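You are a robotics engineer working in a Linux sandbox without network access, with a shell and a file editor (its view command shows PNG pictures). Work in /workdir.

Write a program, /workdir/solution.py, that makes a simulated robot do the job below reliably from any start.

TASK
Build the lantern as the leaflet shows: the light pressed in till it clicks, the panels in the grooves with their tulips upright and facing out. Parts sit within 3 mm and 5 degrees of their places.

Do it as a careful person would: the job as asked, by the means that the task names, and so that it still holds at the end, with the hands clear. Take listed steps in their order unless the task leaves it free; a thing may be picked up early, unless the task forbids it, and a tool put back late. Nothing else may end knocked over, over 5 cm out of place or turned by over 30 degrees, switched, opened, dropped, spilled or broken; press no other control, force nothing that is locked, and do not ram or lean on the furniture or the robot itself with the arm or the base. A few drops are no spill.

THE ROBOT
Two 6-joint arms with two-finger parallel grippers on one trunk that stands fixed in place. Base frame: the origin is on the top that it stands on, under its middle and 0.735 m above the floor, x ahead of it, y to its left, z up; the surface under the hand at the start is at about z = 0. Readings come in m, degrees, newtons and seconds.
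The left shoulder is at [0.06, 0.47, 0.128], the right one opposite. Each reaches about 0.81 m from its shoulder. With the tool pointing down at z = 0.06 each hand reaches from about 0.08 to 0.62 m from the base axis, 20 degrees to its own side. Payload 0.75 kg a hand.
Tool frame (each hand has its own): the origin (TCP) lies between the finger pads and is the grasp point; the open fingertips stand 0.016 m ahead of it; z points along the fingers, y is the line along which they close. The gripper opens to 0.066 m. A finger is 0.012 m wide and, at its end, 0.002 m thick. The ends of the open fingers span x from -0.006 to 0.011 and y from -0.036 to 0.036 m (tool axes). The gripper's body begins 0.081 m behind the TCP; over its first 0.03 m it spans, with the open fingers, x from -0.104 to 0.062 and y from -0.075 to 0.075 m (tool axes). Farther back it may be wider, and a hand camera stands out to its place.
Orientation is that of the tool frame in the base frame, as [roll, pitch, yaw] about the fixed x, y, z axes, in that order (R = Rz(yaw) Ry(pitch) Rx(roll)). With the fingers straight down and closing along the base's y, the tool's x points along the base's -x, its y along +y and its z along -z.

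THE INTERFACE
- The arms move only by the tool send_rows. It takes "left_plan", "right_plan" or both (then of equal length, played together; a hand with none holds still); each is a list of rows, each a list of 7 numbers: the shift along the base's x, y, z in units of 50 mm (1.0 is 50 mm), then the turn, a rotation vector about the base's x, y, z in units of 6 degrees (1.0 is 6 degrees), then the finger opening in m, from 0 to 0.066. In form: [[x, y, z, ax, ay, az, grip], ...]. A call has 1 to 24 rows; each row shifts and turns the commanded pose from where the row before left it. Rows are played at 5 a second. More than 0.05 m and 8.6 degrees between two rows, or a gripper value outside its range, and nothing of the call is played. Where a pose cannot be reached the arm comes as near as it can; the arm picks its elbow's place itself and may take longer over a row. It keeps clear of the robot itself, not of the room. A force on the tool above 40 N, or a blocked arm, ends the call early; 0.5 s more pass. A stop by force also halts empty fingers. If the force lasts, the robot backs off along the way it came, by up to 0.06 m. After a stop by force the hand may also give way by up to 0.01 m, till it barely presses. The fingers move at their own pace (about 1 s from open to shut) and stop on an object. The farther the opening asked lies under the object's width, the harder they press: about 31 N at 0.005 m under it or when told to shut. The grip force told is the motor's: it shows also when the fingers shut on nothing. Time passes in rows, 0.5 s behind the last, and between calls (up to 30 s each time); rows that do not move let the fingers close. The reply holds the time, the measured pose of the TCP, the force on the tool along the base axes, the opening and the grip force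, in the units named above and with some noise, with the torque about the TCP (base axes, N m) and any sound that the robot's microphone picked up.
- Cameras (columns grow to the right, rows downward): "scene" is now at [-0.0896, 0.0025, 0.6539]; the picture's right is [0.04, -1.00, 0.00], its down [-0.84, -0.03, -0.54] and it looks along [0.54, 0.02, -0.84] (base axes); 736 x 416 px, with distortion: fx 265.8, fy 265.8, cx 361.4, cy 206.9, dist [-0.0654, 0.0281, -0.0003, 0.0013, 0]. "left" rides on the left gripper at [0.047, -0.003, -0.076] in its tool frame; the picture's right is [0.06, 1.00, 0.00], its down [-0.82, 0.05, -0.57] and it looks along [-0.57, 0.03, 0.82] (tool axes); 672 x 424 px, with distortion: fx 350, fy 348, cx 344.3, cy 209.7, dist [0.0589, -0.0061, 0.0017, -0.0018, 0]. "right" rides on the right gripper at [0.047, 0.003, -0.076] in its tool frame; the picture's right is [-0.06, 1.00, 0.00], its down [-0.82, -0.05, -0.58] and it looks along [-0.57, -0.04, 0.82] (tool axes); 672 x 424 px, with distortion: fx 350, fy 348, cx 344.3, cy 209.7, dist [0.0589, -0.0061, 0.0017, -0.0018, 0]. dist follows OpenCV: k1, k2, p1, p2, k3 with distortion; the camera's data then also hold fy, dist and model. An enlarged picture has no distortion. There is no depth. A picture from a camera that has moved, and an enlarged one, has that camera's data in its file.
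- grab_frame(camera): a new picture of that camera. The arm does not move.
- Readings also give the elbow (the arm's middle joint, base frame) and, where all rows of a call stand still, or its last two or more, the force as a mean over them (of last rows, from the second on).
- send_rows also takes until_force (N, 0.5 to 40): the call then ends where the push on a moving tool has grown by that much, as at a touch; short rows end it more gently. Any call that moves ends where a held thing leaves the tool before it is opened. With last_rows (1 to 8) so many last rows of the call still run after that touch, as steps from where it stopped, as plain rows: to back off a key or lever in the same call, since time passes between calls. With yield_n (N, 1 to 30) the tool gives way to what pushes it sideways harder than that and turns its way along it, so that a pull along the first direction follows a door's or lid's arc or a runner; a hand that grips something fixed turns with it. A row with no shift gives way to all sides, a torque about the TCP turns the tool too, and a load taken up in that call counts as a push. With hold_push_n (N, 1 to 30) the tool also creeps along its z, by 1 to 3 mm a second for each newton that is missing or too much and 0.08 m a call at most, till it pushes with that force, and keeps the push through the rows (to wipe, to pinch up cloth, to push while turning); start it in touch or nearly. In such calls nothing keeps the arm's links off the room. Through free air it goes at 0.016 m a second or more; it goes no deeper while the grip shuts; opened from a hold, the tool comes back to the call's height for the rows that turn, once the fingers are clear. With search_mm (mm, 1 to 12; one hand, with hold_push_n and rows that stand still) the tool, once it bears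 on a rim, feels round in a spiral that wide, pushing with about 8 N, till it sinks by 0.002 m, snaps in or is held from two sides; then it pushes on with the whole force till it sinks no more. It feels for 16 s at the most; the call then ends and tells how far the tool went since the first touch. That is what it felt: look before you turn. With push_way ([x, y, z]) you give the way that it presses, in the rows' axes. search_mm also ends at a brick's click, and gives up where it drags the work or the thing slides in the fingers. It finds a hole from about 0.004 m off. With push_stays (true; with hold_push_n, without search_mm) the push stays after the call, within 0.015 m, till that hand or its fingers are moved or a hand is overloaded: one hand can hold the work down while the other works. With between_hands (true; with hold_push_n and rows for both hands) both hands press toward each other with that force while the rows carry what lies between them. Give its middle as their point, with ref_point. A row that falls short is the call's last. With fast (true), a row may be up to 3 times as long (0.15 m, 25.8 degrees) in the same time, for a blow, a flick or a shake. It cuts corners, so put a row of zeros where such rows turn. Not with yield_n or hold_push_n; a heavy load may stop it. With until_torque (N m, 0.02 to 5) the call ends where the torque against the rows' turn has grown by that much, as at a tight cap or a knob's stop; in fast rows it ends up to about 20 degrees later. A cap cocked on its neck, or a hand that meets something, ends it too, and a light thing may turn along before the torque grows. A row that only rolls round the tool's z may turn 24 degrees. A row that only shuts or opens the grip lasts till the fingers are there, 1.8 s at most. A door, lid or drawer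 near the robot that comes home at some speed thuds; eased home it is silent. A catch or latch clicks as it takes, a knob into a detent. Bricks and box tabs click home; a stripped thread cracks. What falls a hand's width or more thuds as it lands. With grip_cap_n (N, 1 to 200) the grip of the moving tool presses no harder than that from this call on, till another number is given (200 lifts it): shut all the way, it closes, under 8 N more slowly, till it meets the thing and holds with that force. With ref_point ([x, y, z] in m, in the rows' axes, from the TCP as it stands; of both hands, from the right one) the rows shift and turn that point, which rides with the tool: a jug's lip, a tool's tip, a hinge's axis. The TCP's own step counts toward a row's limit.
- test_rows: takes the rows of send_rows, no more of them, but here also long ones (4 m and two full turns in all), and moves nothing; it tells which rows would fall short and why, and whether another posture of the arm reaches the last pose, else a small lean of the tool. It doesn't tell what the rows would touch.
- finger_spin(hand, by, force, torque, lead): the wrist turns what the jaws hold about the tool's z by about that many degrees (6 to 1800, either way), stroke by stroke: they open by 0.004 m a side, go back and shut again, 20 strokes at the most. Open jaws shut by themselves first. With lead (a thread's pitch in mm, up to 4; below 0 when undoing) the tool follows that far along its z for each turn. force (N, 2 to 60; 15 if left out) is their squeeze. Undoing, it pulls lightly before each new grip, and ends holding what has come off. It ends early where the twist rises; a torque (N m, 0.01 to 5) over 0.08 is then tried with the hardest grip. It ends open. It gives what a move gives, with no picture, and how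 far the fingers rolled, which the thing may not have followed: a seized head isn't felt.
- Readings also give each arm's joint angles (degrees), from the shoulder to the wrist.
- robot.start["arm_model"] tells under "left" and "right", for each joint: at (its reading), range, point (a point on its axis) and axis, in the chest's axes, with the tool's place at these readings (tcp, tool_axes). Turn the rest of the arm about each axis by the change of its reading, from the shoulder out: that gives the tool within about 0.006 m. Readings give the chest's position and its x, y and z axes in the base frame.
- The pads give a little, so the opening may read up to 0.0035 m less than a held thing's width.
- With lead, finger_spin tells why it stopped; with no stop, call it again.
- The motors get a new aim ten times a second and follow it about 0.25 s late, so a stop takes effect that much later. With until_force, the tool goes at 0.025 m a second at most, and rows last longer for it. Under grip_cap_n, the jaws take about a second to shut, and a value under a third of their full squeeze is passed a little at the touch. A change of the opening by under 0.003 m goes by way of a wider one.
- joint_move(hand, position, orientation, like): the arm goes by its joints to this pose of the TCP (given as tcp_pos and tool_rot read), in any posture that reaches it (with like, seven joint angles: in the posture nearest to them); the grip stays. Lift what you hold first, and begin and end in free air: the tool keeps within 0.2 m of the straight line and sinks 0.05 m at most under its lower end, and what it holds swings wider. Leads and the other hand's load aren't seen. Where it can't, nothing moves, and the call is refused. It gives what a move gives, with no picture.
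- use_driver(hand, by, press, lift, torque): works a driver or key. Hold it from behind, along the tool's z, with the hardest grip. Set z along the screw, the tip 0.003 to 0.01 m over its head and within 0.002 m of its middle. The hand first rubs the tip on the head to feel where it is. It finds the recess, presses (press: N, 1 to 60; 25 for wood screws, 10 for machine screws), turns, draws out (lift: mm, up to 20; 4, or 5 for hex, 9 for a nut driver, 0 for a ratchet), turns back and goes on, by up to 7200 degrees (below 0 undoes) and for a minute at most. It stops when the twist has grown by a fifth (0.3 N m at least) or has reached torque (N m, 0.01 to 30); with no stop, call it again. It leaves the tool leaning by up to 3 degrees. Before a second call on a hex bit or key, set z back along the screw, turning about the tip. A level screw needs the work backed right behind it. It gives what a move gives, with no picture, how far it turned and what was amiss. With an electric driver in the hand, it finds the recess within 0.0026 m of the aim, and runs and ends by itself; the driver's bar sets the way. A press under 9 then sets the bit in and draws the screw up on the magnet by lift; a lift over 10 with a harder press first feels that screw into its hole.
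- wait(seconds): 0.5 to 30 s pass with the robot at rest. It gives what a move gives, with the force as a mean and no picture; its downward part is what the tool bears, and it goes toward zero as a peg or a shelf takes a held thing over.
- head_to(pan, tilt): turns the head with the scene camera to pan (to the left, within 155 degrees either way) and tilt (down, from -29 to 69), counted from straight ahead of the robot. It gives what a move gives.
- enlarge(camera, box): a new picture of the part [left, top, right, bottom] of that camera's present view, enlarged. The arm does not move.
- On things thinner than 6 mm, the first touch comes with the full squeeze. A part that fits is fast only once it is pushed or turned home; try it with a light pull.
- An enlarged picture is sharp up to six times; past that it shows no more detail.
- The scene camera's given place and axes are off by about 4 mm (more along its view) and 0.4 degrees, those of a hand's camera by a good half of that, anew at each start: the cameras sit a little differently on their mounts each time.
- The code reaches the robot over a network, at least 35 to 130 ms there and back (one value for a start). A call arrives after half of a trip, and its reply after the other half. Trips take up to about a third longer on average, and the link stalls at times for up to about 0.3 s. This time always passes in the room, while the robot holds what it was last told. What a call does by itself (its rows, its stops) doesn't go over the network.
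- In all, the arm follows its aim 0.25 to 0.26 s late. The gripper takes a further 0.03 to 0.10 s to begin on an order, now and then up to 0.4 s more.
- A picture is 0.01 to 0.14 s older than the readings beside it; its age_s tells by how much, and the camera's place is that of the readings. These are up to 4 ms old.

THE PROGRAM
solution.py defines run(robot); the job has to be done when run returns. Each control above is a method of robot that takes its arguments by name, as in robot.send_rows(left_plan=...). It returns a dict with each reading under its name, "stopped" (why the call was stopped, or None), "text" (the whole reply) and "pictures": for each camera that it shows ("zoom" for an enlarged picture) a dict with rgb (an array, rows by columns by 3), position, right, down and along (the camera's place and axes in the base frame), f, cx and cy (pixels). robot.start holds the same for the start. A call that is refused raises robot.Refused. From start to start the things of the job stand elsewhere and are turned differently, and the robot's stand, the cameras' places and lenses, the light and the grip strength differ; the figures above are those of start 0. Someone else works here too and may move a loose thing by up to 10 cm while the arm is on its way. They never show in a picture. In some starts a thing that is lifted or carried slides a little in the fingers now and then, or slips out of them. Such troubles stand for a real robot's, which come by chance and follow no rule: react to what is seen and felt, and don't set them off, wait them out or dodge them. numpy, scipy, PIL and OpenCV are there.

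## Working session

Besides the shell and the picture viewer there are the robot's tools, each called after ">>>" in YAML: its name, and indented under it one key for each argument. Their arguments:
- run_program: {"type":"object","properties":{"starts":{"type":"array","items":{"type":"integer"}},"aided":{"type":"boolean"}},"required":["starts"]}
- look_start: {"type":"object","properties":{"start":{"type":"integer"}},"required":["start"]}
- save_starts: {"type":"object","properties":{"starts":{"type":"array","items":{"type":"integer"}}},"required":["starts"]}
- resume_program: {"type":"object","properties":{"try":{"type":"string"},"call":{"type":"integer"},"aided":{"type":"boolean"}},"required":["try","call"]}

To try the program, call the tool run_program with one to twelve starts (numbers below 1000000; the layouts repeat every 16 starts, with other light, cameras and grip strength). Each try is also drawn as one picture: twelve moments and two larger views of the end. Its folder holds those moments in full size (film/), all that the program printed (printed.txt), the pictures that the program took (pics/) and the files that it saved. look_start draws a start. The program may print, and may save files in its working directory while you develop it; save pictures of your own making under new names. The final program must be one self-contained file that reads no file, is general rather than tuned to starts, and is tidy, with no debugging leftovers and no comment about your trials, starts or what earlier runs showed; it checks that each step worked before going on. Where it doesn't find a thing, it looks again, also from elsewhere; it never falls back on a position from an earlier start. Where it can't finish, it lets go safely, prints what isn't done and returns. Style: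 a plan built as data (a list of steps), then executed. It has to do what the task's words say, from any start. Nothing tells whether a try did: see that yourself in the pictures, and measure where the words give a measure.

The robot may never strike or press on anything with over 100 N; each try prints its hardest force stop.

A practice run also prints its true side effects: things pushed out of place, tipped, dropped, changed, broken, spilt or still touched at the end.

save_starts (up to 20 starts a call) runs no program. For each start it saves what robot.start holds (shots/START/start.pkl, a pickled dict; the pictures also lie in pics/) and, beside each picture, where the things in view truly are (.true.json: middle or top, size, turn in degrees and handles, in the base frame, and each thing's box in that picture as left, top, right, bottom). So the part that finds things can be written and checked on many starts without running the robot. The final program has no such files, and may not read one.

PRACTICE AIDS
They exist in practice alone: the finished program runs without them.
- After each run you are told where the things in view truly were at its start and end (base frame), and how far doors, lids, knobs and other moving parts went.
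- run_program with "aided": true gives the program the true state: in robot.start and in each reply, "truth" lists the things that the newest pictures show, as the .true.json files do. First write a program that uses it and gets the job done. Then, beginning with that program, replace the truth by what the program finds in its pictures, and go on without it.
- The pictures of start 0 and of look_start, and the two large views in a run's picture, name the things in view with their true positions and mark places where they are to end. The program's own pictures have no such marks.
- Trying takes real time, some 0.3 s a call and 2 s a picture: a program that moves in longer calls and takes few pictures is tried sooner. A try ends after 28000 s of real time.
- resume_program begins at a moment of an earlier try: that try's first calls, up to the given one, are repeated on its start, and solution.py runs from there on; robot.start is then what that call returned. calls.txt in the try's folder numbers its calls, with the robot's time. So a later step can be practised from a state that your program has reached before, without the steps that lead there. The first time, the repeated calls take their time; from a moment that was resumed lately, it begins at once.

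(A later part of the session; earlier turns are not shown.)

```bash
cd /workdir && ls && wc -l src/*.py && cat build.sh e1.py devrun.py
```

```text
build.sh
dev.py
devrun.py
e1.py
e2.py
ed.py
mont.py
o.sh
o1.txt
o2.txt
old
pics
plot.py
rep.py
res.sh
runs
s.sh
shots
solution.py
src
start0
state_tmp.py
synth.py
t1.py
t10.py
t11.py
t12.py
t13.py
t14.py
t15.py
t16.py
t17.py
t18.py
t19.py
t2.py
t3.py
t4.py
t5.py
t6.py
t7.py
t8.py
t9.py
    83 src/a_core.py
   216 src/b_shapes.py
   319 src/c_view.py
    66 src/d_chain.py
   248 src/e_arm.py
   155 src/f_rig.py
   409 src/g_eyes.py
   122 src/h_plan.py
   309 src/i_work.py
    42 src/y_main.py
  1969 total
#!/bin/bash
cd /workdir; cat src/[a-y]_*.py devrun.py "$@" > solution.py; python3 -c "import ast;ast.parse(open('solution.py').read())"
def run(robot):
    if 'STATE' in globals(): rig=resumed(robot)
    else: rig=Builder(wrapped(robot));rig.k=0
    rec=Builder.recover
    def recover(s): check(s);rec(s)
    Builder.recover=recover
    try:
        if globals().get('RECOVER'): rig.recover()
        for step in plan()[rig.k:globals().get('LAST')]:
            P('STEP',step[0])
            if not carry_out(rig,*step): P('GIVE UP');rig.give_up();return
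            rig.k+=1;check(rig)
        P('ALL DONE')
    except Exception: P(traceback.format_exc()[-700:])
import pickle, time, traceback, io, base64, zlib
np.set_printoptions(precision=2,suppress=True,linewidth=200)
def P(*a): print(*[round(float(x),2) if isinstance(x,(float,np.floating)) else x for x in a],file=open('out.txt','a'))
class Recorder:
    def __init__(s,robot):
        s.r=robot;s.start=robot.start;s.Refused=robot.Refused;s.n=0;s.f=open('log.pkl','wb');s.keep('start',{},robot.start)
    def keep(s,name,kw,rep):
        d=dict(rep);d['pictures']={k:{a:b for a,b in v.items() if a!='rgb'} for k,v in (rep.get('pictures') or {}).items()}
        pickle.dump((name,kw,d),s.f);s.f.flush()
    def __getattr__(s,name):
        def f(**kw):
            s.n+=1;t=time.time();rep=getattr(s.r,name)(**kw);s.keep(name,kw,dict(rep,wall=(t,time.time())));return rep
        return f
class Pk(pickle.Pickler):
    def persistent_id(s,o):
        if type(o).__name__ in('Recorder','Replay'): return 'ROBOT'
        if isinstance(o,np.ndarray) and o.size>100000: return 'BIG'
        if isinstance(o,(type,type(P))) and globals().get(o.__name__) is o: return o.__name__
class Un(pickle.Unpickler):
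    def persistent_load(s,k): return s.robot if k=='ROBOT' else None if k=='BIG' else globals()[k]
def dump(o,name): Pk(open(name,'wb')).dump(o)
def undump(data,robot):
    u=Un(io.BytesIO(data));u.robot=robot;return u.load()
def overlay(view,bodies,scenery=(),col=(0,255,255)):
    im=view.rgb.copy()
    for b in bodies:
        t=Trace(view,b,scenery,spacing=4)
        for u,v in np.round(t.pixels()).astype(int): im[v:v+1,u:u+1]=col;im[v+1,u]=col;im[v,u+1]=col
    return im
def shot(name,ims):
    h=max(i.shape[0] for i in ims);w=max(i.shape[1] for i in ims);cols=min(2,len(ims))
    o=np.zeros((h*((len(ims)+cols-1)//cols),w*cols,3),np.uint8)
    for k,i in enumerate(ims): o[(k//cols)*h:(k//cols)*h+i.shape[0],(k%cols)*w:(k%cols)*w+i.shape[1]]=i
    cv2.imwrite(name+'.jpg',o[...,::-1],[cv2.IMWRITE_JPEG_QUALITY,92])
def spy(cls):
    obs=cls.observe
    def observe(s,targets,arms=(),focus=None,views=()):
        w=[b.where for b in targets];t=[a.tool for a in arms];t0=time.process_time();r=obs(s,targets,arms,focus,views)
        P('  obs',s.robot.n,*[f'{b.name} {x:.2f} {gap(v,b.where).round(1)}' for b,v,x in zip(targets,w,r)],*[f'{a.side[0]}{gap(x,a.tool).round(1)}' for a,x in zip(arms,t)],'%.1fs'%(time.process_time()-t0))
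        if type(s.robot).__name__=='Recorder':
            ims=[]
            for v in s.views:
                v2=copy.copy(v);v2.rgb=overlay(v,[b for b in s.landmarks() if b not in targets],s.things,(255,0,255));ims.append(overlay(v2,targets,s.things))
            shot('o%03d'%s.robot.n,ims)
        return r
    cls.observe=observe
    st=Arm.trim
    def trim(s,target,point=(0,0,0),*a,**k):
        e=lambda:((apply(s.tool,point)-apply(target,point))/MM).round(1);e0=e();n=s.rig.robot.n;r=st(s,target,point,*a,**k)
        P('  trim',n,e0,'->',e(),gap(target,s.tool)[3:].round(1),s.rig.robot.n-n);return r
    Arm.trim=trim
spy(Watcher)
def wrapped(robot): return Recorder(robot) if type(robot).__name__!='Replay' else robot
def check(rig): dump(rig,f'state_{rig.robot.n}.pkl');P('state',rig.robot.n)
def resumed(robot):
    robot=wrapped(robot);rig=undump(zlib.decompress(base64.b64decode(STATE)),robot)
    if type(robot).__name__=='Recorder': robot.n=CALL
    return rig
```

```bash
cd /workdir && cat src/a_core.py src/b_shapes.py
```

```text
import contextlib
import copy
import itertools

import cv2
import numpy as np
from scipy.spatial.transform import Rotation

MM = 0.001
UP = np.array([0.0, 0.0, 1.0])


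# ---------------------------------------------------------------- geometry
def unit(v):
    v = np.asarray(v, float)
    return v / np.maximum(np.linalg.norm(v, axis=-1, keepdims=True), 1e-12)


def norm(v):
    return float(np.linalg.norm(v))


def wrap(angle, period=360.0):
    return (angle + period / 2) % period - period / 2


def turn(vector):
    """Rotation matrix of a rotation vector in degrees."""
    return cv2.Rodrigues(np.radians(np.asarray(vector, float)))[0]


def turn_of(matrix):
    """Rotation vector, in degrees, of a rotation matrix."""
    return Rotation.from_matrix(matrix[:3, :3]).as_rotvec(degrees=True)


def pose(position=(0, 0, 0), rotation=None, yaw=0.0):
    result = np.eye(4)
    result[:3, :3] = turn([0, 0, yaw]) if rotation is None else rotation
    result[:3, 3] = position
    return result


def inverse(a):
    return pose(-a[:3, :3].T @ a[:3, 3], a[:3, :3].T)


def apply(a, points):
    return np.asarray(points, float) @ a[:3, :3].T + a[:3, 3]


def shifted(a, shift):
    return pose(a[:3, 3] + shift, a[:3, :3])


def raised(a, height):
    return shifted(a, UP * height)


def nudged(a, step):
    """The pose shifted by step[:3] (mm) and turned about its own origin by step[3:] (degrees)."""
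    return pose(a[:3, 3] + np.asarray(step[:3]) * MM, turn(step[3:]) @ a[:3, :3])


def gap(a, b):
    """The step that nudges pose a into pose b."""
    return np.r_[(b[:3, 3] - a[:3, 3]) / MM, turn_of(b[:3, :3] @ a[:3, :3].T)]


def yaw_of(a):
    return float(np.degrees(np.arctan2(a[1, 0] - a[0, 1], a[0, 0] + a[1, 1])))


def tilt_of(a):
    return float(np.degrees(np.arccos(np.clip(a[2, 2], -1, 1))))


def doubt_of(shift, height=None, tilt=0.0, yaw=None):
    """The covariance of a pose from its standard deviations (mm, degrees)."""
    sigmas = [shift, shift, shift if height is None else height, tilt, tilt, tilt if yaw is None else yaw]
    return np.diag(np.maximum(sigmas, 1e-3) ** 2)


# ---------------------------------------------------------------- the kit
class Shape:
    """A rigid thing as its edges (straight, or round about z) and the boxes that fill it; given in mm."""

    def __init__(self):
        self.lines, self.rings, self.barrels, self.solids = [], [], [], np.zeros((0, 2, 3))
        self.see_through = False  # whether the boxes are too rough to hide the shape's own edges

    def line(self, a, b):
        self.lines.append(np.array([a, b], float) * MM)

    def outline(self, corners, z):
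        for a, b in zip(corners, corners[1:] + corners[:1]):
            self.line((*a, z), (*b, z))

    def prism(self, corners, low, high):
        self.outline(corners, low)
        self.outline(corners, high)
        for corner in corners:
            self.line((*corner, low), (*corner, high))

    def solid(self, a, b):
        self.solids = np.vstack([self.solids, [np.sort(np.array([a, b], float), axis=0) * MM]])

    def box(self, low, high):
        self.prism([(low[0], low[1]), (high[0], low[1]), (high[0], high[1]), (low[0], high[1])], low[2], high[2])
        self.solid(low, high)

    def ring(self, z, radius, x=0.0, y=0.0):
        self.rings.append(np.array([x, y, z, radius], float) * MM)

    def barrel(self, low, high, radius, x=0.0, y=0.0):
        self.barrels.append(np.array([x, y, low, high, radius], float) * MM)
        for angle in np.radians([12, 28, 45, 62, 78]):
            a, b = radius * np.cos(angle), radius * np.sin(angle)
            self.solid((x - a, y - b, low), (x + a, y + b, high))

    def corners(self):
        return np.array(list(itertools.product(*zip(self.solids[:, 0].min(0), self.solids[:, 1].max(0)))))

    def skin(self, step=0.014):
        """Points all over the surface."""
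        points = []
        for low, high in self.solids:
            ticks = [np.linspace(a, b, int(np.ceil((b - a) / step)) + 1) for a, b in zip(low, high)]
            grid = np.stack(np.meshgrid(*ticks), -1).reshape(-1, 3)
            points.append(grid[((grid == low) | (grid == high)).any(1)])
        return np.vstack(points)

    def edge_points(self, eye, step):
        """Points along the edges as seen from eye (in the shape's axes), their directions and edge numbers."""
        lines = list(self.lines)
        for x, y, low, high, radius in self.barrels:
            away = eye[:2] - (x, y)
            spread = np.arccos(min(1.0, radius / max(norm(away), 1e-6)))
            for angle in np.arctan2(away[1], away[0]) + np.array([-spread, spread]):
                foot = (x + radius * np.cos(angle), y + radius * np.sin(angle))
                lines.append(np.array([(*foot, low), (*foot, high)]))
        lines = np.array(lines).reshape(-1, 2, 3)
        spans = lines[:, 1] - lines[:, 0]
        counts = np.clip(np.linalg.norm(spans, axis=1) / step + 0.6, 0, 30).astype(int)
        numbers = [np.repeat(np.arange(len(lines)), counts)]
        shares = (np.arange(counts.sum()) - (np.cumsum(counts) - counts)[numbers[0]] + 0.5) / counts[numbers[0]]
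        points, ways = [lines[numbers[0], 0] + spans[numbers[0]] * shares[:, None]], [unit(spans)[numbers[0]]]
        for k, (x, y, z, radius) in enumerate(self.rings):
            quarter = int(np.clip(np.pi * radius / 2 / step, 1, 14))
            angles = np.linspace(0, 2 * np.pi, 4 * quarter, endpoint=False)
            points.append(np.c_[x + radius * np.cos(angles), y + radius * np.sin(angles), z + 0 * angles])
            ways.append(np.c_[-np.sin(angles), np.cos(angles), 0 * angles])
            numbers.append(len(lines) + 4 * k + np.arange(4 * quarter) // quarter)
        return np.vstack(points), np.vstack(ways), np.concatenate(numbers)


def square(half, x=0.0, y=0.0):
    return [(x - half, y - half), (x + half, y - half), (x + half, y + half), (x - half, y + half)]


PLINTH_TOP, BOARD_TOP, RACK_TOP, RAIL_TOP = 28, 9, 25, 21  # heights over the table
CORNER = 55  # of the posts from the lantern's middle, along either side
LIGHT_HEIGHT, CATCH_DEPTH, RECESS_DEPTH = 28, 2.5, 7.5
TENON, POST, PEG = 15, 130, 13
PANEL_HALF, PANEL_HEIGHT, FRAME_THICK, WINDOW = 49, 128, 9, 42
LID_PLUG, LID_THICK, KNOB = 7, 4, 24
RACK_POSTS = [(-105, y) for y in (-96, -32, 32, 96)]  # on their boards
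RACK_PANELS = [(x, 60) for x in (-105, -35, 35, 105)]


def plinth_shape():
    """Origin in the middle of the top."""
    shape = Shape()
    shape.box((-70, -70, 3 - PLINTH_TOP), (70, 70, 0))
    shape.ring(0, 25.5)
    for x, y in square(CORNER):
        shape.outline(square(7.25, x, y), 0)
    return shape


def light_shape():
    """Origin in the middle of the underside."""
    shape = Shape()
    shape.barrel(0, 21, 25)
    for z, radius in ((0, 25), (21, 25), (21, 20)):
        shape.ring(z, radius)
    shape.solid((-10, -10, 0), (10, 10, 25))
    return shape


def post_shape():
    """Origin in the middle of the shoulder; the grooves face +x and +y."""
    shape = Shape()
    side, floor = 2.1, 5.4
    shape.prism([(-10, -10), (10, -10), (10, -side), (floor, -side), (floor, side), (10, side), (10, 10),
                 (side, 10), (side, floor), (-side, floor), (-side, 10), (-10, 10)], 0, POST)
    shape.lines = [line for line in shape.lines if line[:, 2].min() > 0 or np.abs(line[:, :2]).max(1).min() > 9 * MM]
    for a, b in (((-10, -10), (10, -side)), ((-10, -10), (-side, 10)), ((-10, -10), (floor, floor)),
                 ((side, side), (10, 10))):
        shape.solid((*a, 0), (*b, POST))
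    shape.box((-7, -7, 1.2 - TENON), (7, 7, 1))
    shape.barrel(POST, POST + PEG - 3, 3.9)
    shape.ring(POST + PEG, 2.5)
    shape.solid((-1.8, -1.8, POST), (1.8, 1.8, POST + PEG))
    return shape


def panel_shape():
    """Origin in the middle of the lower edge; the tulip faces -x."""
    shape = Shape()
    shape.box((-1.5, -PANEL_HALF, 0), (1.5, PANEL_HALF, PANEL_HEIGHT))
    return shape


def frame_shape():
    """Origin in the middle of the underside."""
    shape = Shape()
    shape.prism(square(70), 0, FRAME_THICK)
    shape.prism(square(WINDOW), 0, FRAME_THICK)
    for x, y in square(CORNER):
        shape.ring(FRAME_THICK, 4.3, x, y)
    for side in (-1, 1):
        shape.solid((-70, side * WINDOW, 0), (70, side * 70, FRAME_THICK))
        shape.solid((side * WINDOW, -70, 0), (side * 70, 70, FRAME_THICK))
    return shape


def lid_shape():
    """Origin in the middle of the plate's underside."""
    shape = Shape()
    shape.box((-48, -48, 0), (48, 48, LID_THICK))
    shape.solid((-41, -41, -LID_PLUG), (41, 41, 1))
    shape.barrel(LID_THICK, LID_THICK + 10, 6.7)
    shape.barrel(LID_THICK + 10, LID_THICK + KNOB - 0.6, 10.6)
    for z, radius in ((0, 6.7), (10, 10.6), (KNOB - 0.5, 10.3)):
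        shape.ring(LID_THICK + z, radius)
    return shape


def post_board_shape(loaded=False):
    """Origin in the middle of the underside; loaded, with the posts in their rack."""
    shape = Shape()
    shape.box((-145, -135, 0), (145, 135, BOARD_TOP))
    shape.box((-122, -120, BOARD_TOP), (-88, 120, RACK_TOP))
    for x, y in RACK_POSTS if loaded else ():
        shape.box((x - 10, y - 10, RACK_TOP), (x + 10, y + 10, RACK_TOP + POST))
        shape.barrel(RACK_TOP + POST, RACK_TOP + POST + PEG - 3, 3.9, x, y)
    return shape


def panel_board_shape(loaded=False):
    """Origin in the middle of the underside; loaded, with the panels in their rack."""
    shape = Shape()
    shape.box((-145, -135, 0), (145, 135, BOARD_TOP))
    shape.box((-123, -1, BOARD_TOP), (123, 121, RACK_TOP))
    for x, y in RACK_PANELS if loaded else ():
        shape.box((x + 1.5, y - PANEL_HALF, RACK_TOP), (x + 4.5, y + PANEL_HALF, BOARD_TOP + PANEL_HEIGHT))
    return shape


def leaflet_shape():
    """Origin in the middle of the lower edge; it leans back towards +x."""
    shape = Shape()
    corners = [(0, -210, 2), (0, 210, 2), (183, 210, 264), (183, -210, 264)]
    for a, b in zip(corners, corners[1:] + corners[:1]):
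        shape.line(a, b)
    for k in range(8):
        shape.solid((23 * k + 10, -210, 0), (193, 210, 33 * k + 30))
    shape.see_through = True
    return shape


def hand_shape(opening):
    """The gripper in its tool frame."""
    shape = Shape()
    half = opening / 2 / MM
    for side, front in itertools.product((-1, 1), (16, 6, -4, -14, -24, -34)):
        back = 26 - front
        shape.solid((-2 - 0.34 * back, side * (half + 0.08 * (16 - front)), front),
                    (8.2 + 0.24 * back, side * (half + 2 + 0.42 * back), front - 10 if front > -34 else -70))
    shape.solid((-24, -76, -70), (24, 76, -100))
    shape.solid((-36, -25, -100), (22, 25, -140))
    shape.solid((-106, -24, -92), (-58, 24, -140))
    shape.solid((-58, -12, -110), (-36, 12, -140))
    shape.solid((24, -11, -80), (64, 11, -97))
    return shape


def fingertip_shape(opening):
    """The edges of the fingers that their own camera sees, in the tool frame."""
    shape = Shape()
    half = opening / 2 / MM
    for side in (-1, 1):
        shape.line((8.2, side * half, 16), (-1.8, side * half, 16))
        shape.line((-1.8, side * half, 16), (-17.3, side * (half + 4.1), -30))
        shape.line((8.2, side * (half + 1.8), 16), (15.4, side * (half + 17.2), -20))
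    return shape
```

```bash
cd /workdir && cat src/c_view.py src/d_chain.py
```

```text
# ---------------------------------------------------------------- pictures
class Body:
    """Something with a pose in the room (where) and that pose's covariance (doubt; mm, degrees)."""

    def __init__(self, name, shape=None, where=None, doubt=None):
        self.name, self.shape, self.where = name, shape, where
        self.doubt = doubt_of(0) if doubt is None else doubt


class View:
    """A picture, taken by a camera that sits at `mount` on the body `carrier`."""
    BINS = 12

    def __init__(self, picture, carrier=None, mount=None, blockers=()):
        self.rgb = np.ascontiguousarray(picture["rgb"])
        self.size = np.array(self.rgb.shape[1::-1])
        axes = np.column_stack([picture[key] for key in ("right", "down", "along")])
        self.told = pose(picture["position"], Rotation.from_matrix(axes).as_matrix())
        self.carrier = carrier or Body("camera", where=self.told)
        self.mount = np.eye(4) if mount is None else mount
        self.blockers = list(blockers)
        self.focal = np.array([picture["f"], picture.get("fy", picture["f"])], float)
        self.centre = np.array([picture["cx"], picture["cy"]], float)
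        self.dist = np.array(picture.get("dist", np.zeros(5)), float)
        self.smooth = cv2.GaussianBlur(self.rgb.astype(np.float32), (0, 0), 0.8)
        self._edges = {}

    @property
    def place(self):
        """The camera's pose: x to the picture's right, y down, z along the view."""
        return self.carrier.where @ self.mount

    def pixels_of(self, local):
        depth = np.maximum(local[..., 2], 1e-3)
        x, y = np.clip(local[..., 0] / depth, -2.5, 2.5), np.clip(local[..., 1] / depth, -2.5, 2.5)
        if self.dist.any():
            k1, k2, p1, p2, k3 = self.dist.tolist()
            r = x * x + y * y
            scale = 1 + r * (k1 + r * (k2 + r * k3)) + 2 * (p1 * y + p2 * x)
            x, y = x * scale + p2 * r, y * scale + p1 * r
        return np.stack([x, y], -1) * self.focal + self.centre

    def project(self, points):
        return self.pixels_of(apply(inverse(self.place), points))

    def on_level(self, pixels, z):
        """Where the rays of these pixels meet the level z."""
        flat = ((np.asarray(pixels, float) - self.centre) / self.focal).reshape(-1, 1, 2)
        flat = cv2.undistortPoints(flat, np.eye(3), self.dist).reshape(-1, 2)
        ways = np.c_[flat, np.ones(len(flat))] @ self.place[:3, :3].T
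        return self.place[:3, 3] + ways * (z - self.place[2, 3]) / np.minimum(ways[:, 2:], -1e-3)

    def shows(self, points, bodies=(), margin=3):
        """Which of the points lie in the picture and behind none of the bodies, nor behind the robot."""
        local = apply(inverse(self.place), points)
        pixels = self.pixels_of(local)
        keep = (local[:, 2] > 0.01) & ((pixels >= margin) & (pixels < self.size - 1 - margin)).all(1)
        for body in (*bodies, *self.blockers):
            keep[keep] = ~hidden(points[keep], self.place[:3, 3], body)
        return keep

    def colours(self, pixels):
        grid = np.asarray(pixels, np.float32).reshape(len(pixels), -1, 2)
        values = cv2.remap(self.smooth, grid, None, cv2.INTER_LINEAR, borderMode=cv2.BORDER_REPLICATE)
        return values.reshape(np.shape(pixels)[:-1] + (3,))

    def edge_maps(self, slack):
        """For each direction of an edge's normal, how clearly such an edge lies within slack pixels (0 to 255)."""
        if not self._edges:
            gx = cv2.Sobel(tone(self.smooth), cv2.CV_32F, 1, 0, scale=0.125)
            gy = cv2.Sobel(tone(self.smooth), cv2.CV_32F, 0, 1, scale=0.125)
            xx, xy, yy = (cv2.GaussianBlur(product.sum(2), (0, 0), 0.8) for product in (gx * gx, gx * gy, gy * gy))
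            strength, angle = np.sqrt(np.hypot(xx - yy, 2 * xy)), 0.5 * np.arctan2(2 * xy, xx - yy)
            clear = strength ** 2 / (strength ** 2 + max(0.018, 3 * float(np.median(strength))) ** 2)
            clear *= np.clip(2 * (1.1 - cv2.blur(strength, (9, 9)) / (strength + 1e-4)), 0, 1)
            offs = (np.square(wrap(angle - k * np.pi / self.BINS, np.pi) / 0.3) for k in range(self.BINS))
            self._edges[0] = np.array([(255 * clear / (1 + off * off * off)).astype(np.uint8) for off in offs])
        if slack not in self._edges:
            disc = cv2.getStructuringElement(cv2.MORPH_ELLIPSE, (2 * slack + 1,) * 2)
            self._edges[slack] = np.array([cv2.GaussianBlur(cv2.dilate(layer, disc), (0, 0), 0.4 + 0.5 * slack)
                                           for layer in self._edges[0]])
        return self._edges[slack]


def tone(rgb):
    """Log brightness and two log colour ratios, in which an edge looks alike in sun and shade."""
    return np.log(rgb + 25) @ np.array([[1 / 3, 1.5, 0.5], [1 / 3, -1.5, 0.5], [1 / 3, 0, -1]], np.float32)


def hidden(points, eye, body):
    """Which of the points the body hides from the eye."""
    if not len(body.shape.solids) or not len(points):
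        return np.zeros(len(points), bool)
    back = inverse(body.where)
    start = apply(back, points)[:, None]
    way = apply(back, eye) - start
    way[np.abs(way) < 1e-9] = 1e-9
    a, b = (body.shape.solids[:, 0] + 5e-5 - start) / way, (body.shape.solids[:, 1] - 5e-5 - start) / way
    enter, leave = np.minimum(a, b).max(2), np.maximum(a, b).min(2)
    return ((enter < leave) & (leave > 0) & (leave < 1)).any(1)


# ---------------------------------------------------------------- matching shapes to pictures
class Trace:
    """The points on a body's edges that a view should show."""

    def __init__(self, view, body, scenery=(), spacing=6.0, margin=3):
        eye = view.place[:3, 3]
        middle = apply(body.where, body.shape.corners().mean(0)) if len(body.shape.solids) else body.where[:3, 3]
        points, ways, numbers = body.shape.edge_points(apply(inverse(body.where), eye),
                                                       spacing * norm(middle - eye) / view.focal[0])
        world = apply(body.where, points)
        sight = unit(world - eye)
        keep = np.linalg.norm(np.cross(sight, ways @ body.where[:3, :3].T), axis=1) > 0.1
        if not body.shape.see_through:
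            keep &= ~hidden(world, eye, body)
        keep[keep] = view.shows((world - 2 * MM * sight)[keep], [other for other in scenery if other.shape is not body.shape], margin)
        self.view, self.body = view, body
        self.points, self.ways, self.numbers = points[keep], ways[keep], numbers[keep]

    def __len__(self):
        return len(self.points)

    def pixels(self, shift=0.0):
        return self.view.project(apply(self.body.where, self.points) + shift)

    def normals(self):
        along = unit(self.pixels(1e-4 * self.ways @ self.body.where[:3, :3].T) - self.pixels())
        return np.c_[-along[:, 1], along[:, 0]]

    def sweep(self, reach, slack):
        """The match for every shift in the picture of up to reach pixels."""
        maps = self.view.edge_maps(slack)
        size = 2 * reach + 1
        total = np.zeros((size, size), np.float32)
        for (u, v), k in zip(np.round(self.pixels()).astype(int) - reach, direction_bins(self.normals())):
            left, top = max(0, -u), max(0, -v)
            right, bottom = min(size, self.view.size[0] - u), min(size, self.view.size[1] - v)
            if left < right and top < bottom:
                total[top:bottom, left:right] += maps[k, v + top:v + bottom, u + left:u + right]
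        return total / 255 / max(len(self), 20)

    def feel(self, reach):
        """Looks across the edge at each point for edges in the picture, up to reach pixels away."""
        self.origin, self.normal = self.pixels(), self.normals()
        along = np.c_[self.normal[:, 1], -self.normal[:, 0]]
        offsets = np.arange(-reach - 2, reach + 3, dtype=float)
        base = self.origin[:, None] + self.normal[:, None] * offsets[None, :, None]
        profile = sum(self.view.colours(base + side * along[:, None]) for side in (-2.2, -0.7, 0.7, 2.2)) / 4
        slope = np.linalg.norm(profile[:, 2:] - profile[:, :-2], axis=2)
        contrast = np.linalg.norm(tone(profile[:, 3:-1]) - tone(profile[:, 1:-3]), axis=2) / 2
        before, here, after = slope[:, :-2], slope[:, 1:-1], slope[:, 2:]
        peak = (here > before) & (here >= after)
        self.offsets = offsets[2:-2] + np.where(peak, 0.5 * (after - before) / (2 * here - before - after + 1e-9), 0)
        self.clear = np.where(peak, contrast ** 2 / (contrast ** 2 + 0.02 ** 2), 0)
        self.gain = np.column_stack([((self.pixels(shift) - self.origin) * self.normal).sum(1) / 0.01
                                     for shift in 0.01 * MM * np.eye(3)])

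    def slopes(self, about):
        """How far each point moves across its edge (pixels) for a step of the body about the given point."""
        lever = (apply(self.body.where, self.points) - about) / MM
        return np.c_[self.gain, np.cross(lever, self.gain) * np.radians(1)]

    def residuals(self, sigma):
        """For each point: how far the likeliest edge lies from it (pixels), and how much that counts."""
        off = self.offsets - ((self.pixels() - self.origin) * self.normal).sum(1)[:, None]
        likely = self.clear * np.exp(-0.5 * (off / sigma) ** 2)
        best = np.arange(len(off)), likely.argmax(1)
        return off[best], likely[best]


def direction_bins(normals):
    return np.round(np.arctan2(normals[..., 1], normals[..., 0]) / np.pi * View.BINS).astype(int) % View.BINS


def search(mover, views, bodies, scenery=(), count=2500):
    """Moves a body, or a camera's carrier, within its doubt to where the bodies' edges match the views best."""
    traces = [Trace(view, body, scenery, spacing=9.0) for view in views for body in bodies]
    thinning = sum(map(len, traces)) // 260 + 1
    about, groups = mover.where[:3, 3], []
    for view in views:
        own = [trace for trace in traces if trace.view is view and len(trace)]
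        if own:
            points = np.vstack([apply(trace.body.where, trace.points) for trace in own])[::thinning]
            ways = np.vstack([trace.ways @ trace.body.where[:3, :3].T for trace in own])[::thinning]
            groups.append((view, (np.vstack([points, points + MM * ways]) - about).astype(np.float32)))
    if not groups:
        return 0.0

    def match(steps, slack):
        total, blur = 0.0, 0.0
        for view, points in groups:
            turns, shifts = Rotation.from_rotvec(steps[:, 3:], degrees=True).as_matrix(), steps[:, None, :3] * MM
            turns, shifts = (turns, -shifts @ turns) if view.carrier is mover else (turns.transpose(0, 2, 1), shifts)
            axes = view.place[:3, :3]
            local = points @ (turns @ axes).astype(np.float32) + ((shifts + about - view.place[:3, 3]) @ axes).astype(np.float32)
            pixels, ahead = np.split(view.pixels_of(local), 2, axis=1)
            bins = (direction_bins(ahead - pixels) + View.BINS // 2) % View.BINS
            inside = np.clip(pixels, 0, view.size - 1)
            u, v = np.round(inside).astype(int).transpose(2, 0, 1)
            total = total + np.where((inside == pixels).all(2), view.edge_maps(slack)[bins, v, u] / 255, 0.15).sum(1)
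            blur = max(blur, float(np.median(pixels[:200].std(0))))
        return total / sum(len(points) // 2 for _, points in groups), blur

    random, root = np.random.default_rng(0), np.linalg.cholesky(mover.doubt).T
    steps = random.normal(size=(count, 6)) @ root * 1.2
    blur = match(steps[:200], 0)[1]
    slack = int(np.clip(blur / 5, 1, 5))
    steps = steps[:int(np.clip(blur * 150, 300, count))]
    while True:
        scores = np.concatenate([match(steps[first:first + 600], slack)[0] for first in range(0, len(steps), 600)])
        order = np.argsort(0.002 * (np.linalg.solve(root.T, steps.T) ** 2).sum(0) - scores)
        if slack == 1 and len(steps) == 600:
            break
        best = steps[order[:24]]
        steps = np.vstack([best, np.repeat(best, 24, 0) + random.normal(size=(576, 6)) @ root * min(0.5, slack / blur)])
        slack = max(1, slack * 2 // 3)
    mover.where = nudged(mover.where, steps[order[0]])
    return float(scores[order[0]])


class Fit:
    """Fits bodies and cameras to the views together; each is held to its prior pose by its doubt."""

    def __init__(self, views, bodies, scenery=(), priors=None, sigmas=(3.0, 1.8, 1.2, 0.9)):
        self.movers = list(dict.fromkeys([view.carrier for view in views] + list(bodies)))
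        self.slot = {mover: slice(6 * k, 6 * k + 6) for k, mover in enumerate(self.movers)}
        self.priors = {mover: (priors or {}).get(mover, mover.where) for mover in self.movers}
        for count, sigma in enumerate(sigmas):
            if count % 2 == 0:
                traces = [Trace(view, body, scenery) for view in views for body in bodies]
                self.traces = [trace for trace in traces if len(trace) > 2]
            for trace in self.traces:
                trace.feel(int(2.5 * sigma) + 1)
            for _ in range(3):
                self._improve(sigma)
        self.matches = [(trace, trace.residuals(1.5)[1]) for trace in self.traces]

    def _improve(self, sigma):
        size = 6 * len(self.movers)
        information, push = np.zeros((size, size)), np.zeros(size)
        for mover, slot in self.slot.items():
            information[slot, slot] = np.linalg.inv(mover.doubt)
            push[slot] = information[slot, slot] @ gap(mover.where, self.priors[mover])
        for trace in self.traces:
            body, carrier = trace.body, trace.view.carrier
            off, weight = trace.residuals(sigma)
            weight = weight / sigma ** 2 / np.sqrt(np.bincount(trace.numbers)[trace.numbers])
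            slope = np.c_[trace.slopes(body.where[:3, 3]), -trace.slopes(carrier.where[:3, 3])]
            both = np.r_[self.slot[body], self.slot[carrier]]
            information[np.ix_(both, both)] += slope.T @ (slope * weight[:, None])
            push[both] += slope.T @ (off * weight)
        self.covariance = np.linalg.inv(information)
        step = self.covariance @ push
        for mover, slot in self.slot.items():
            mover.where = nudged(mover.where, step[slot])

    def _matches(self, movers):
        return np.concatenate([[]] + [match for trace, match in self.matches
                                      if all(mover in (trace.body, trace.view.carrier) for mover in movers)])

    def count(self, *movers):
        """How many edge points of this body, or in this carrier's views, or both, were looked for."""
        return len(self._matches(movers))

    def score(self, *movers):
        """How well those points matched, from 0 to 1."""
        return float(self._matches(movers).sum() / max(self.count(*movers), 15))

    def doubt(self, mover):
        return self.covariance[self.slot[mover], self.slot[mover]]


def candidates(view, shape, z, yaws, scenery=(), allowed=None, most=5, reach=60):
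    """The likeliest poses, anywhere in the view, of a shape that stands upright with its origin at the level z."""
    found, body = [], Body("candidate", shape)
    centres = np.array(list(itertools.product(*[np.linspace(reach, side - reach, int(np.ceil(side / 2 / reach)))
                                                for side in view.size])))
    for centre, spot in zip(centres, view.on_level(centres, z)):
        if allowed and not allowed(spot, reach * norm(spot - view.place[:3, 3]) / view.focal[0]):
            continue
        for yaw in yaws:
            body.where = pose(spot, yaw=yaw)
            scores = Trace(view, body, scenery, spacing=10.0, margin=-reach).sweep(reach, 2)
            shift = np.array(np.unravel_index(scores.argmax(), scores.shape)[::-1]) - reach
            found.append((scores.max(), pose(view.on_level([centre + shift], z)[0], yaw=yaw)))
    kept = []
    for _, where in sorted(found, key=lambda item: -item[0]):
        fresh = all(norm(where[:3, 3] - other[:3, 3]) > 0.015 for other in kept)
        if fresh and len(kept) < most and (not allowed or allowed(where[:3, 3], 0.0)):
            kept.append(where)
    return kept



def paleness(tones):
    return 0.5 * tones[..., 0] - np.hypot(tones[..., 1], tones[..., 2] - 0.05)


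def brassiness(tones):
    return tones[..., 2] - np.abs(tones[..., 1] - 0.1)


def spots(view, z, radius, colour, scenery=(), most=4):
    """The places on the level z where a patch of this radius stands out most in the given colour."""
    step = 2.5 * MM
    grid = np.stack(np.meshgrid(np.arange(0.02, 0.8, step), np.arange(-0.78, 0.78, step), [z]), -1)[:, :, 0]
    image = colour(tone(view.colours(view.project(grid))))
    size = radius / step
    inner = cv2.GaussianBlur(image, (0, 0), 0.45 * size)
    rim = [np.roll(inner, np.round(1.9 * size * np.array([np.cos(a), np.sin(a)])).astype(int), (0, 1))
           for a in np.radians(np.arange(0, 360, 30))]
    contrast = inner - np.sort(rim, axis=0)[-6:].mean(0)
    peaks = (contrast == cv2.dilate(contrast, np.ones((int(2 * size) | 1,) * 2))) & (contrast > 0.04)
    places, strengths = grid[peaks], contrast[peaks]
    shown = view.shows(places, scenery, margin=6)
    order = np.argsort(-strengths[shown])[:most]
    return list(zip(places[shown][order], strengths[shown][order]))

# ---------------------------------------------------------------- the arms
class Chain:
    """The kinematics of one arm, in its six moving joints (degrees); with all at zero it points straight up."""

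    def __init__(self, model, chest):
        self.moving = [k for k, (low, high) in enumerate(model["range"]) if high > low]
        self.range = np.array(model["range"])[self.moving]
        self.points = np.array(model["point"])[self.moving] + chest
        self.axes = unit(np.array(model["axis"])[self.moving])
        self.tool = pose(np.array(model["tcp"]) + chest, np.array(model["tool_axes"]).T)
        tool, points, axes = self.links(-np.array(model["at"])[self.moving])[:3]
        points[2:, :2] = points[2:, 0].mean(), points[0, 1]
        self.points, self.axes, self.tool = points, np.round(axes), pose([*points[2, :2], tool[2, 3]])
        self.shoulder = points[1]
        self.upper, self.fore, self.hand = points[2] - points[1], points[4, 2] - points[2, 2], tool[2, 3] - points[4, 2]

    def links(self, joints):
        """The tool's pose, a point and the direction of each joint's axis, and each link's rotation."""
        moved, points, axes, rotations = np.eye(4), [], [], []
        for point, axis, angle in zip(self.points, self.axes, joints):
            points.append(moved[:3, :3] @ point + moved[:3, 3])
            axes.append(moved[:3, :3] @ axis)
            rotation = turn(axis * angle)
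            moved = moved @ pose(point - rotation @ point, rotation)
            rotations.append(moved[:3, :3])
        return moved @ self.tool, np.array(points), np.array(axes), rotations

    def forward(self, joints):
        return self.links(joints)[0]

    def jacobian(self, joints):
        """The tool's pose, and its step (mm, degrees) for a degree of each joint."""
        tool, points, axes, _ = self.links(joints)
        return tool, np.vstack([np.cross(axes, tool[:3, 3] - points).T * np.radians(1) / MM, axes.T])

    def postures(self, target, margin=3.0):
        """The elbow-up postures that put the tool at the target, each joint `margin` inside its range."""
        x, y, z = target[:3, 3] - self.hand * target[:3, 2] - self.shoulder
        upper, reach = norm(self.upper), np.hypot(x, y)
        cosine = (reach ** 2 + z ** 2 - upper ** 2 - self.fore ** 2) / (2 * upper * self.fore)
        if abs(cosine) >= 1:
            return []
        bend, lean, side = np.arccos(cosine), np.arctan2(self.upper[0], self.upper[2]), self.axes[0, 2]
        lift = np.arctan2(reach, z) - np.arctan2(self.fore * np.sin(bend), upper + self.fore * cosine) - lean
        swing, lift, elbow = np.degrees([np.arctan2(y, x), lift, bend + lean])
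        wrist = (turn([0, 0, swing]) @ turn([0, lift + elbow, 0])).T @ target[:3, :3]
        roll, pitch, spin = np.degrees([np.arctan2(wrist[1, 2], wrist[0, 2]), np.arccos(np.clip(wrist[2, 2], -1, 1)),
                                        np.arctan2(wrist[2, 1], -wrist[2, 0])])
        found = [np.array([side * swing, lift, elbow, side * wrap(roll + flip), sign * pitch, side * wrap(spin + flip)])
                 for flip, sign in ((0, 1), (180, -1))]
        return [q for q in found if (q > self.range[:, 0] + margin).all() and (q < self.range[:, 1] - margin).all()]

    def spare(self, joints):
        """How many degrees the posture lies from a joint's limit or a stretched elbow."""
        return min((joints - self.range[:, 0]).min(), (self.range[:, 1] - joints).min(), (joints[2] - 20) / 2)

    def nearest(self, target, near, margin=0.5):
        """The posture for the target that is nearest to the given one, or None."""
        return min(self.postures(target, margin), key=lambda q: np.abs(q - near).sum(), default=None)


def hand_pose(position, heading=0.0, tilt=0.0, roll=0.0):
    """A tool pose whose fingers point down, tilted towards the heading, and close across it (roll 0 or 180)."""
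    return pose(position, turn([0, 0, heading]) @ turn([0, 180 - tilt, 0]) @ turn([0, 0, roll]))
```

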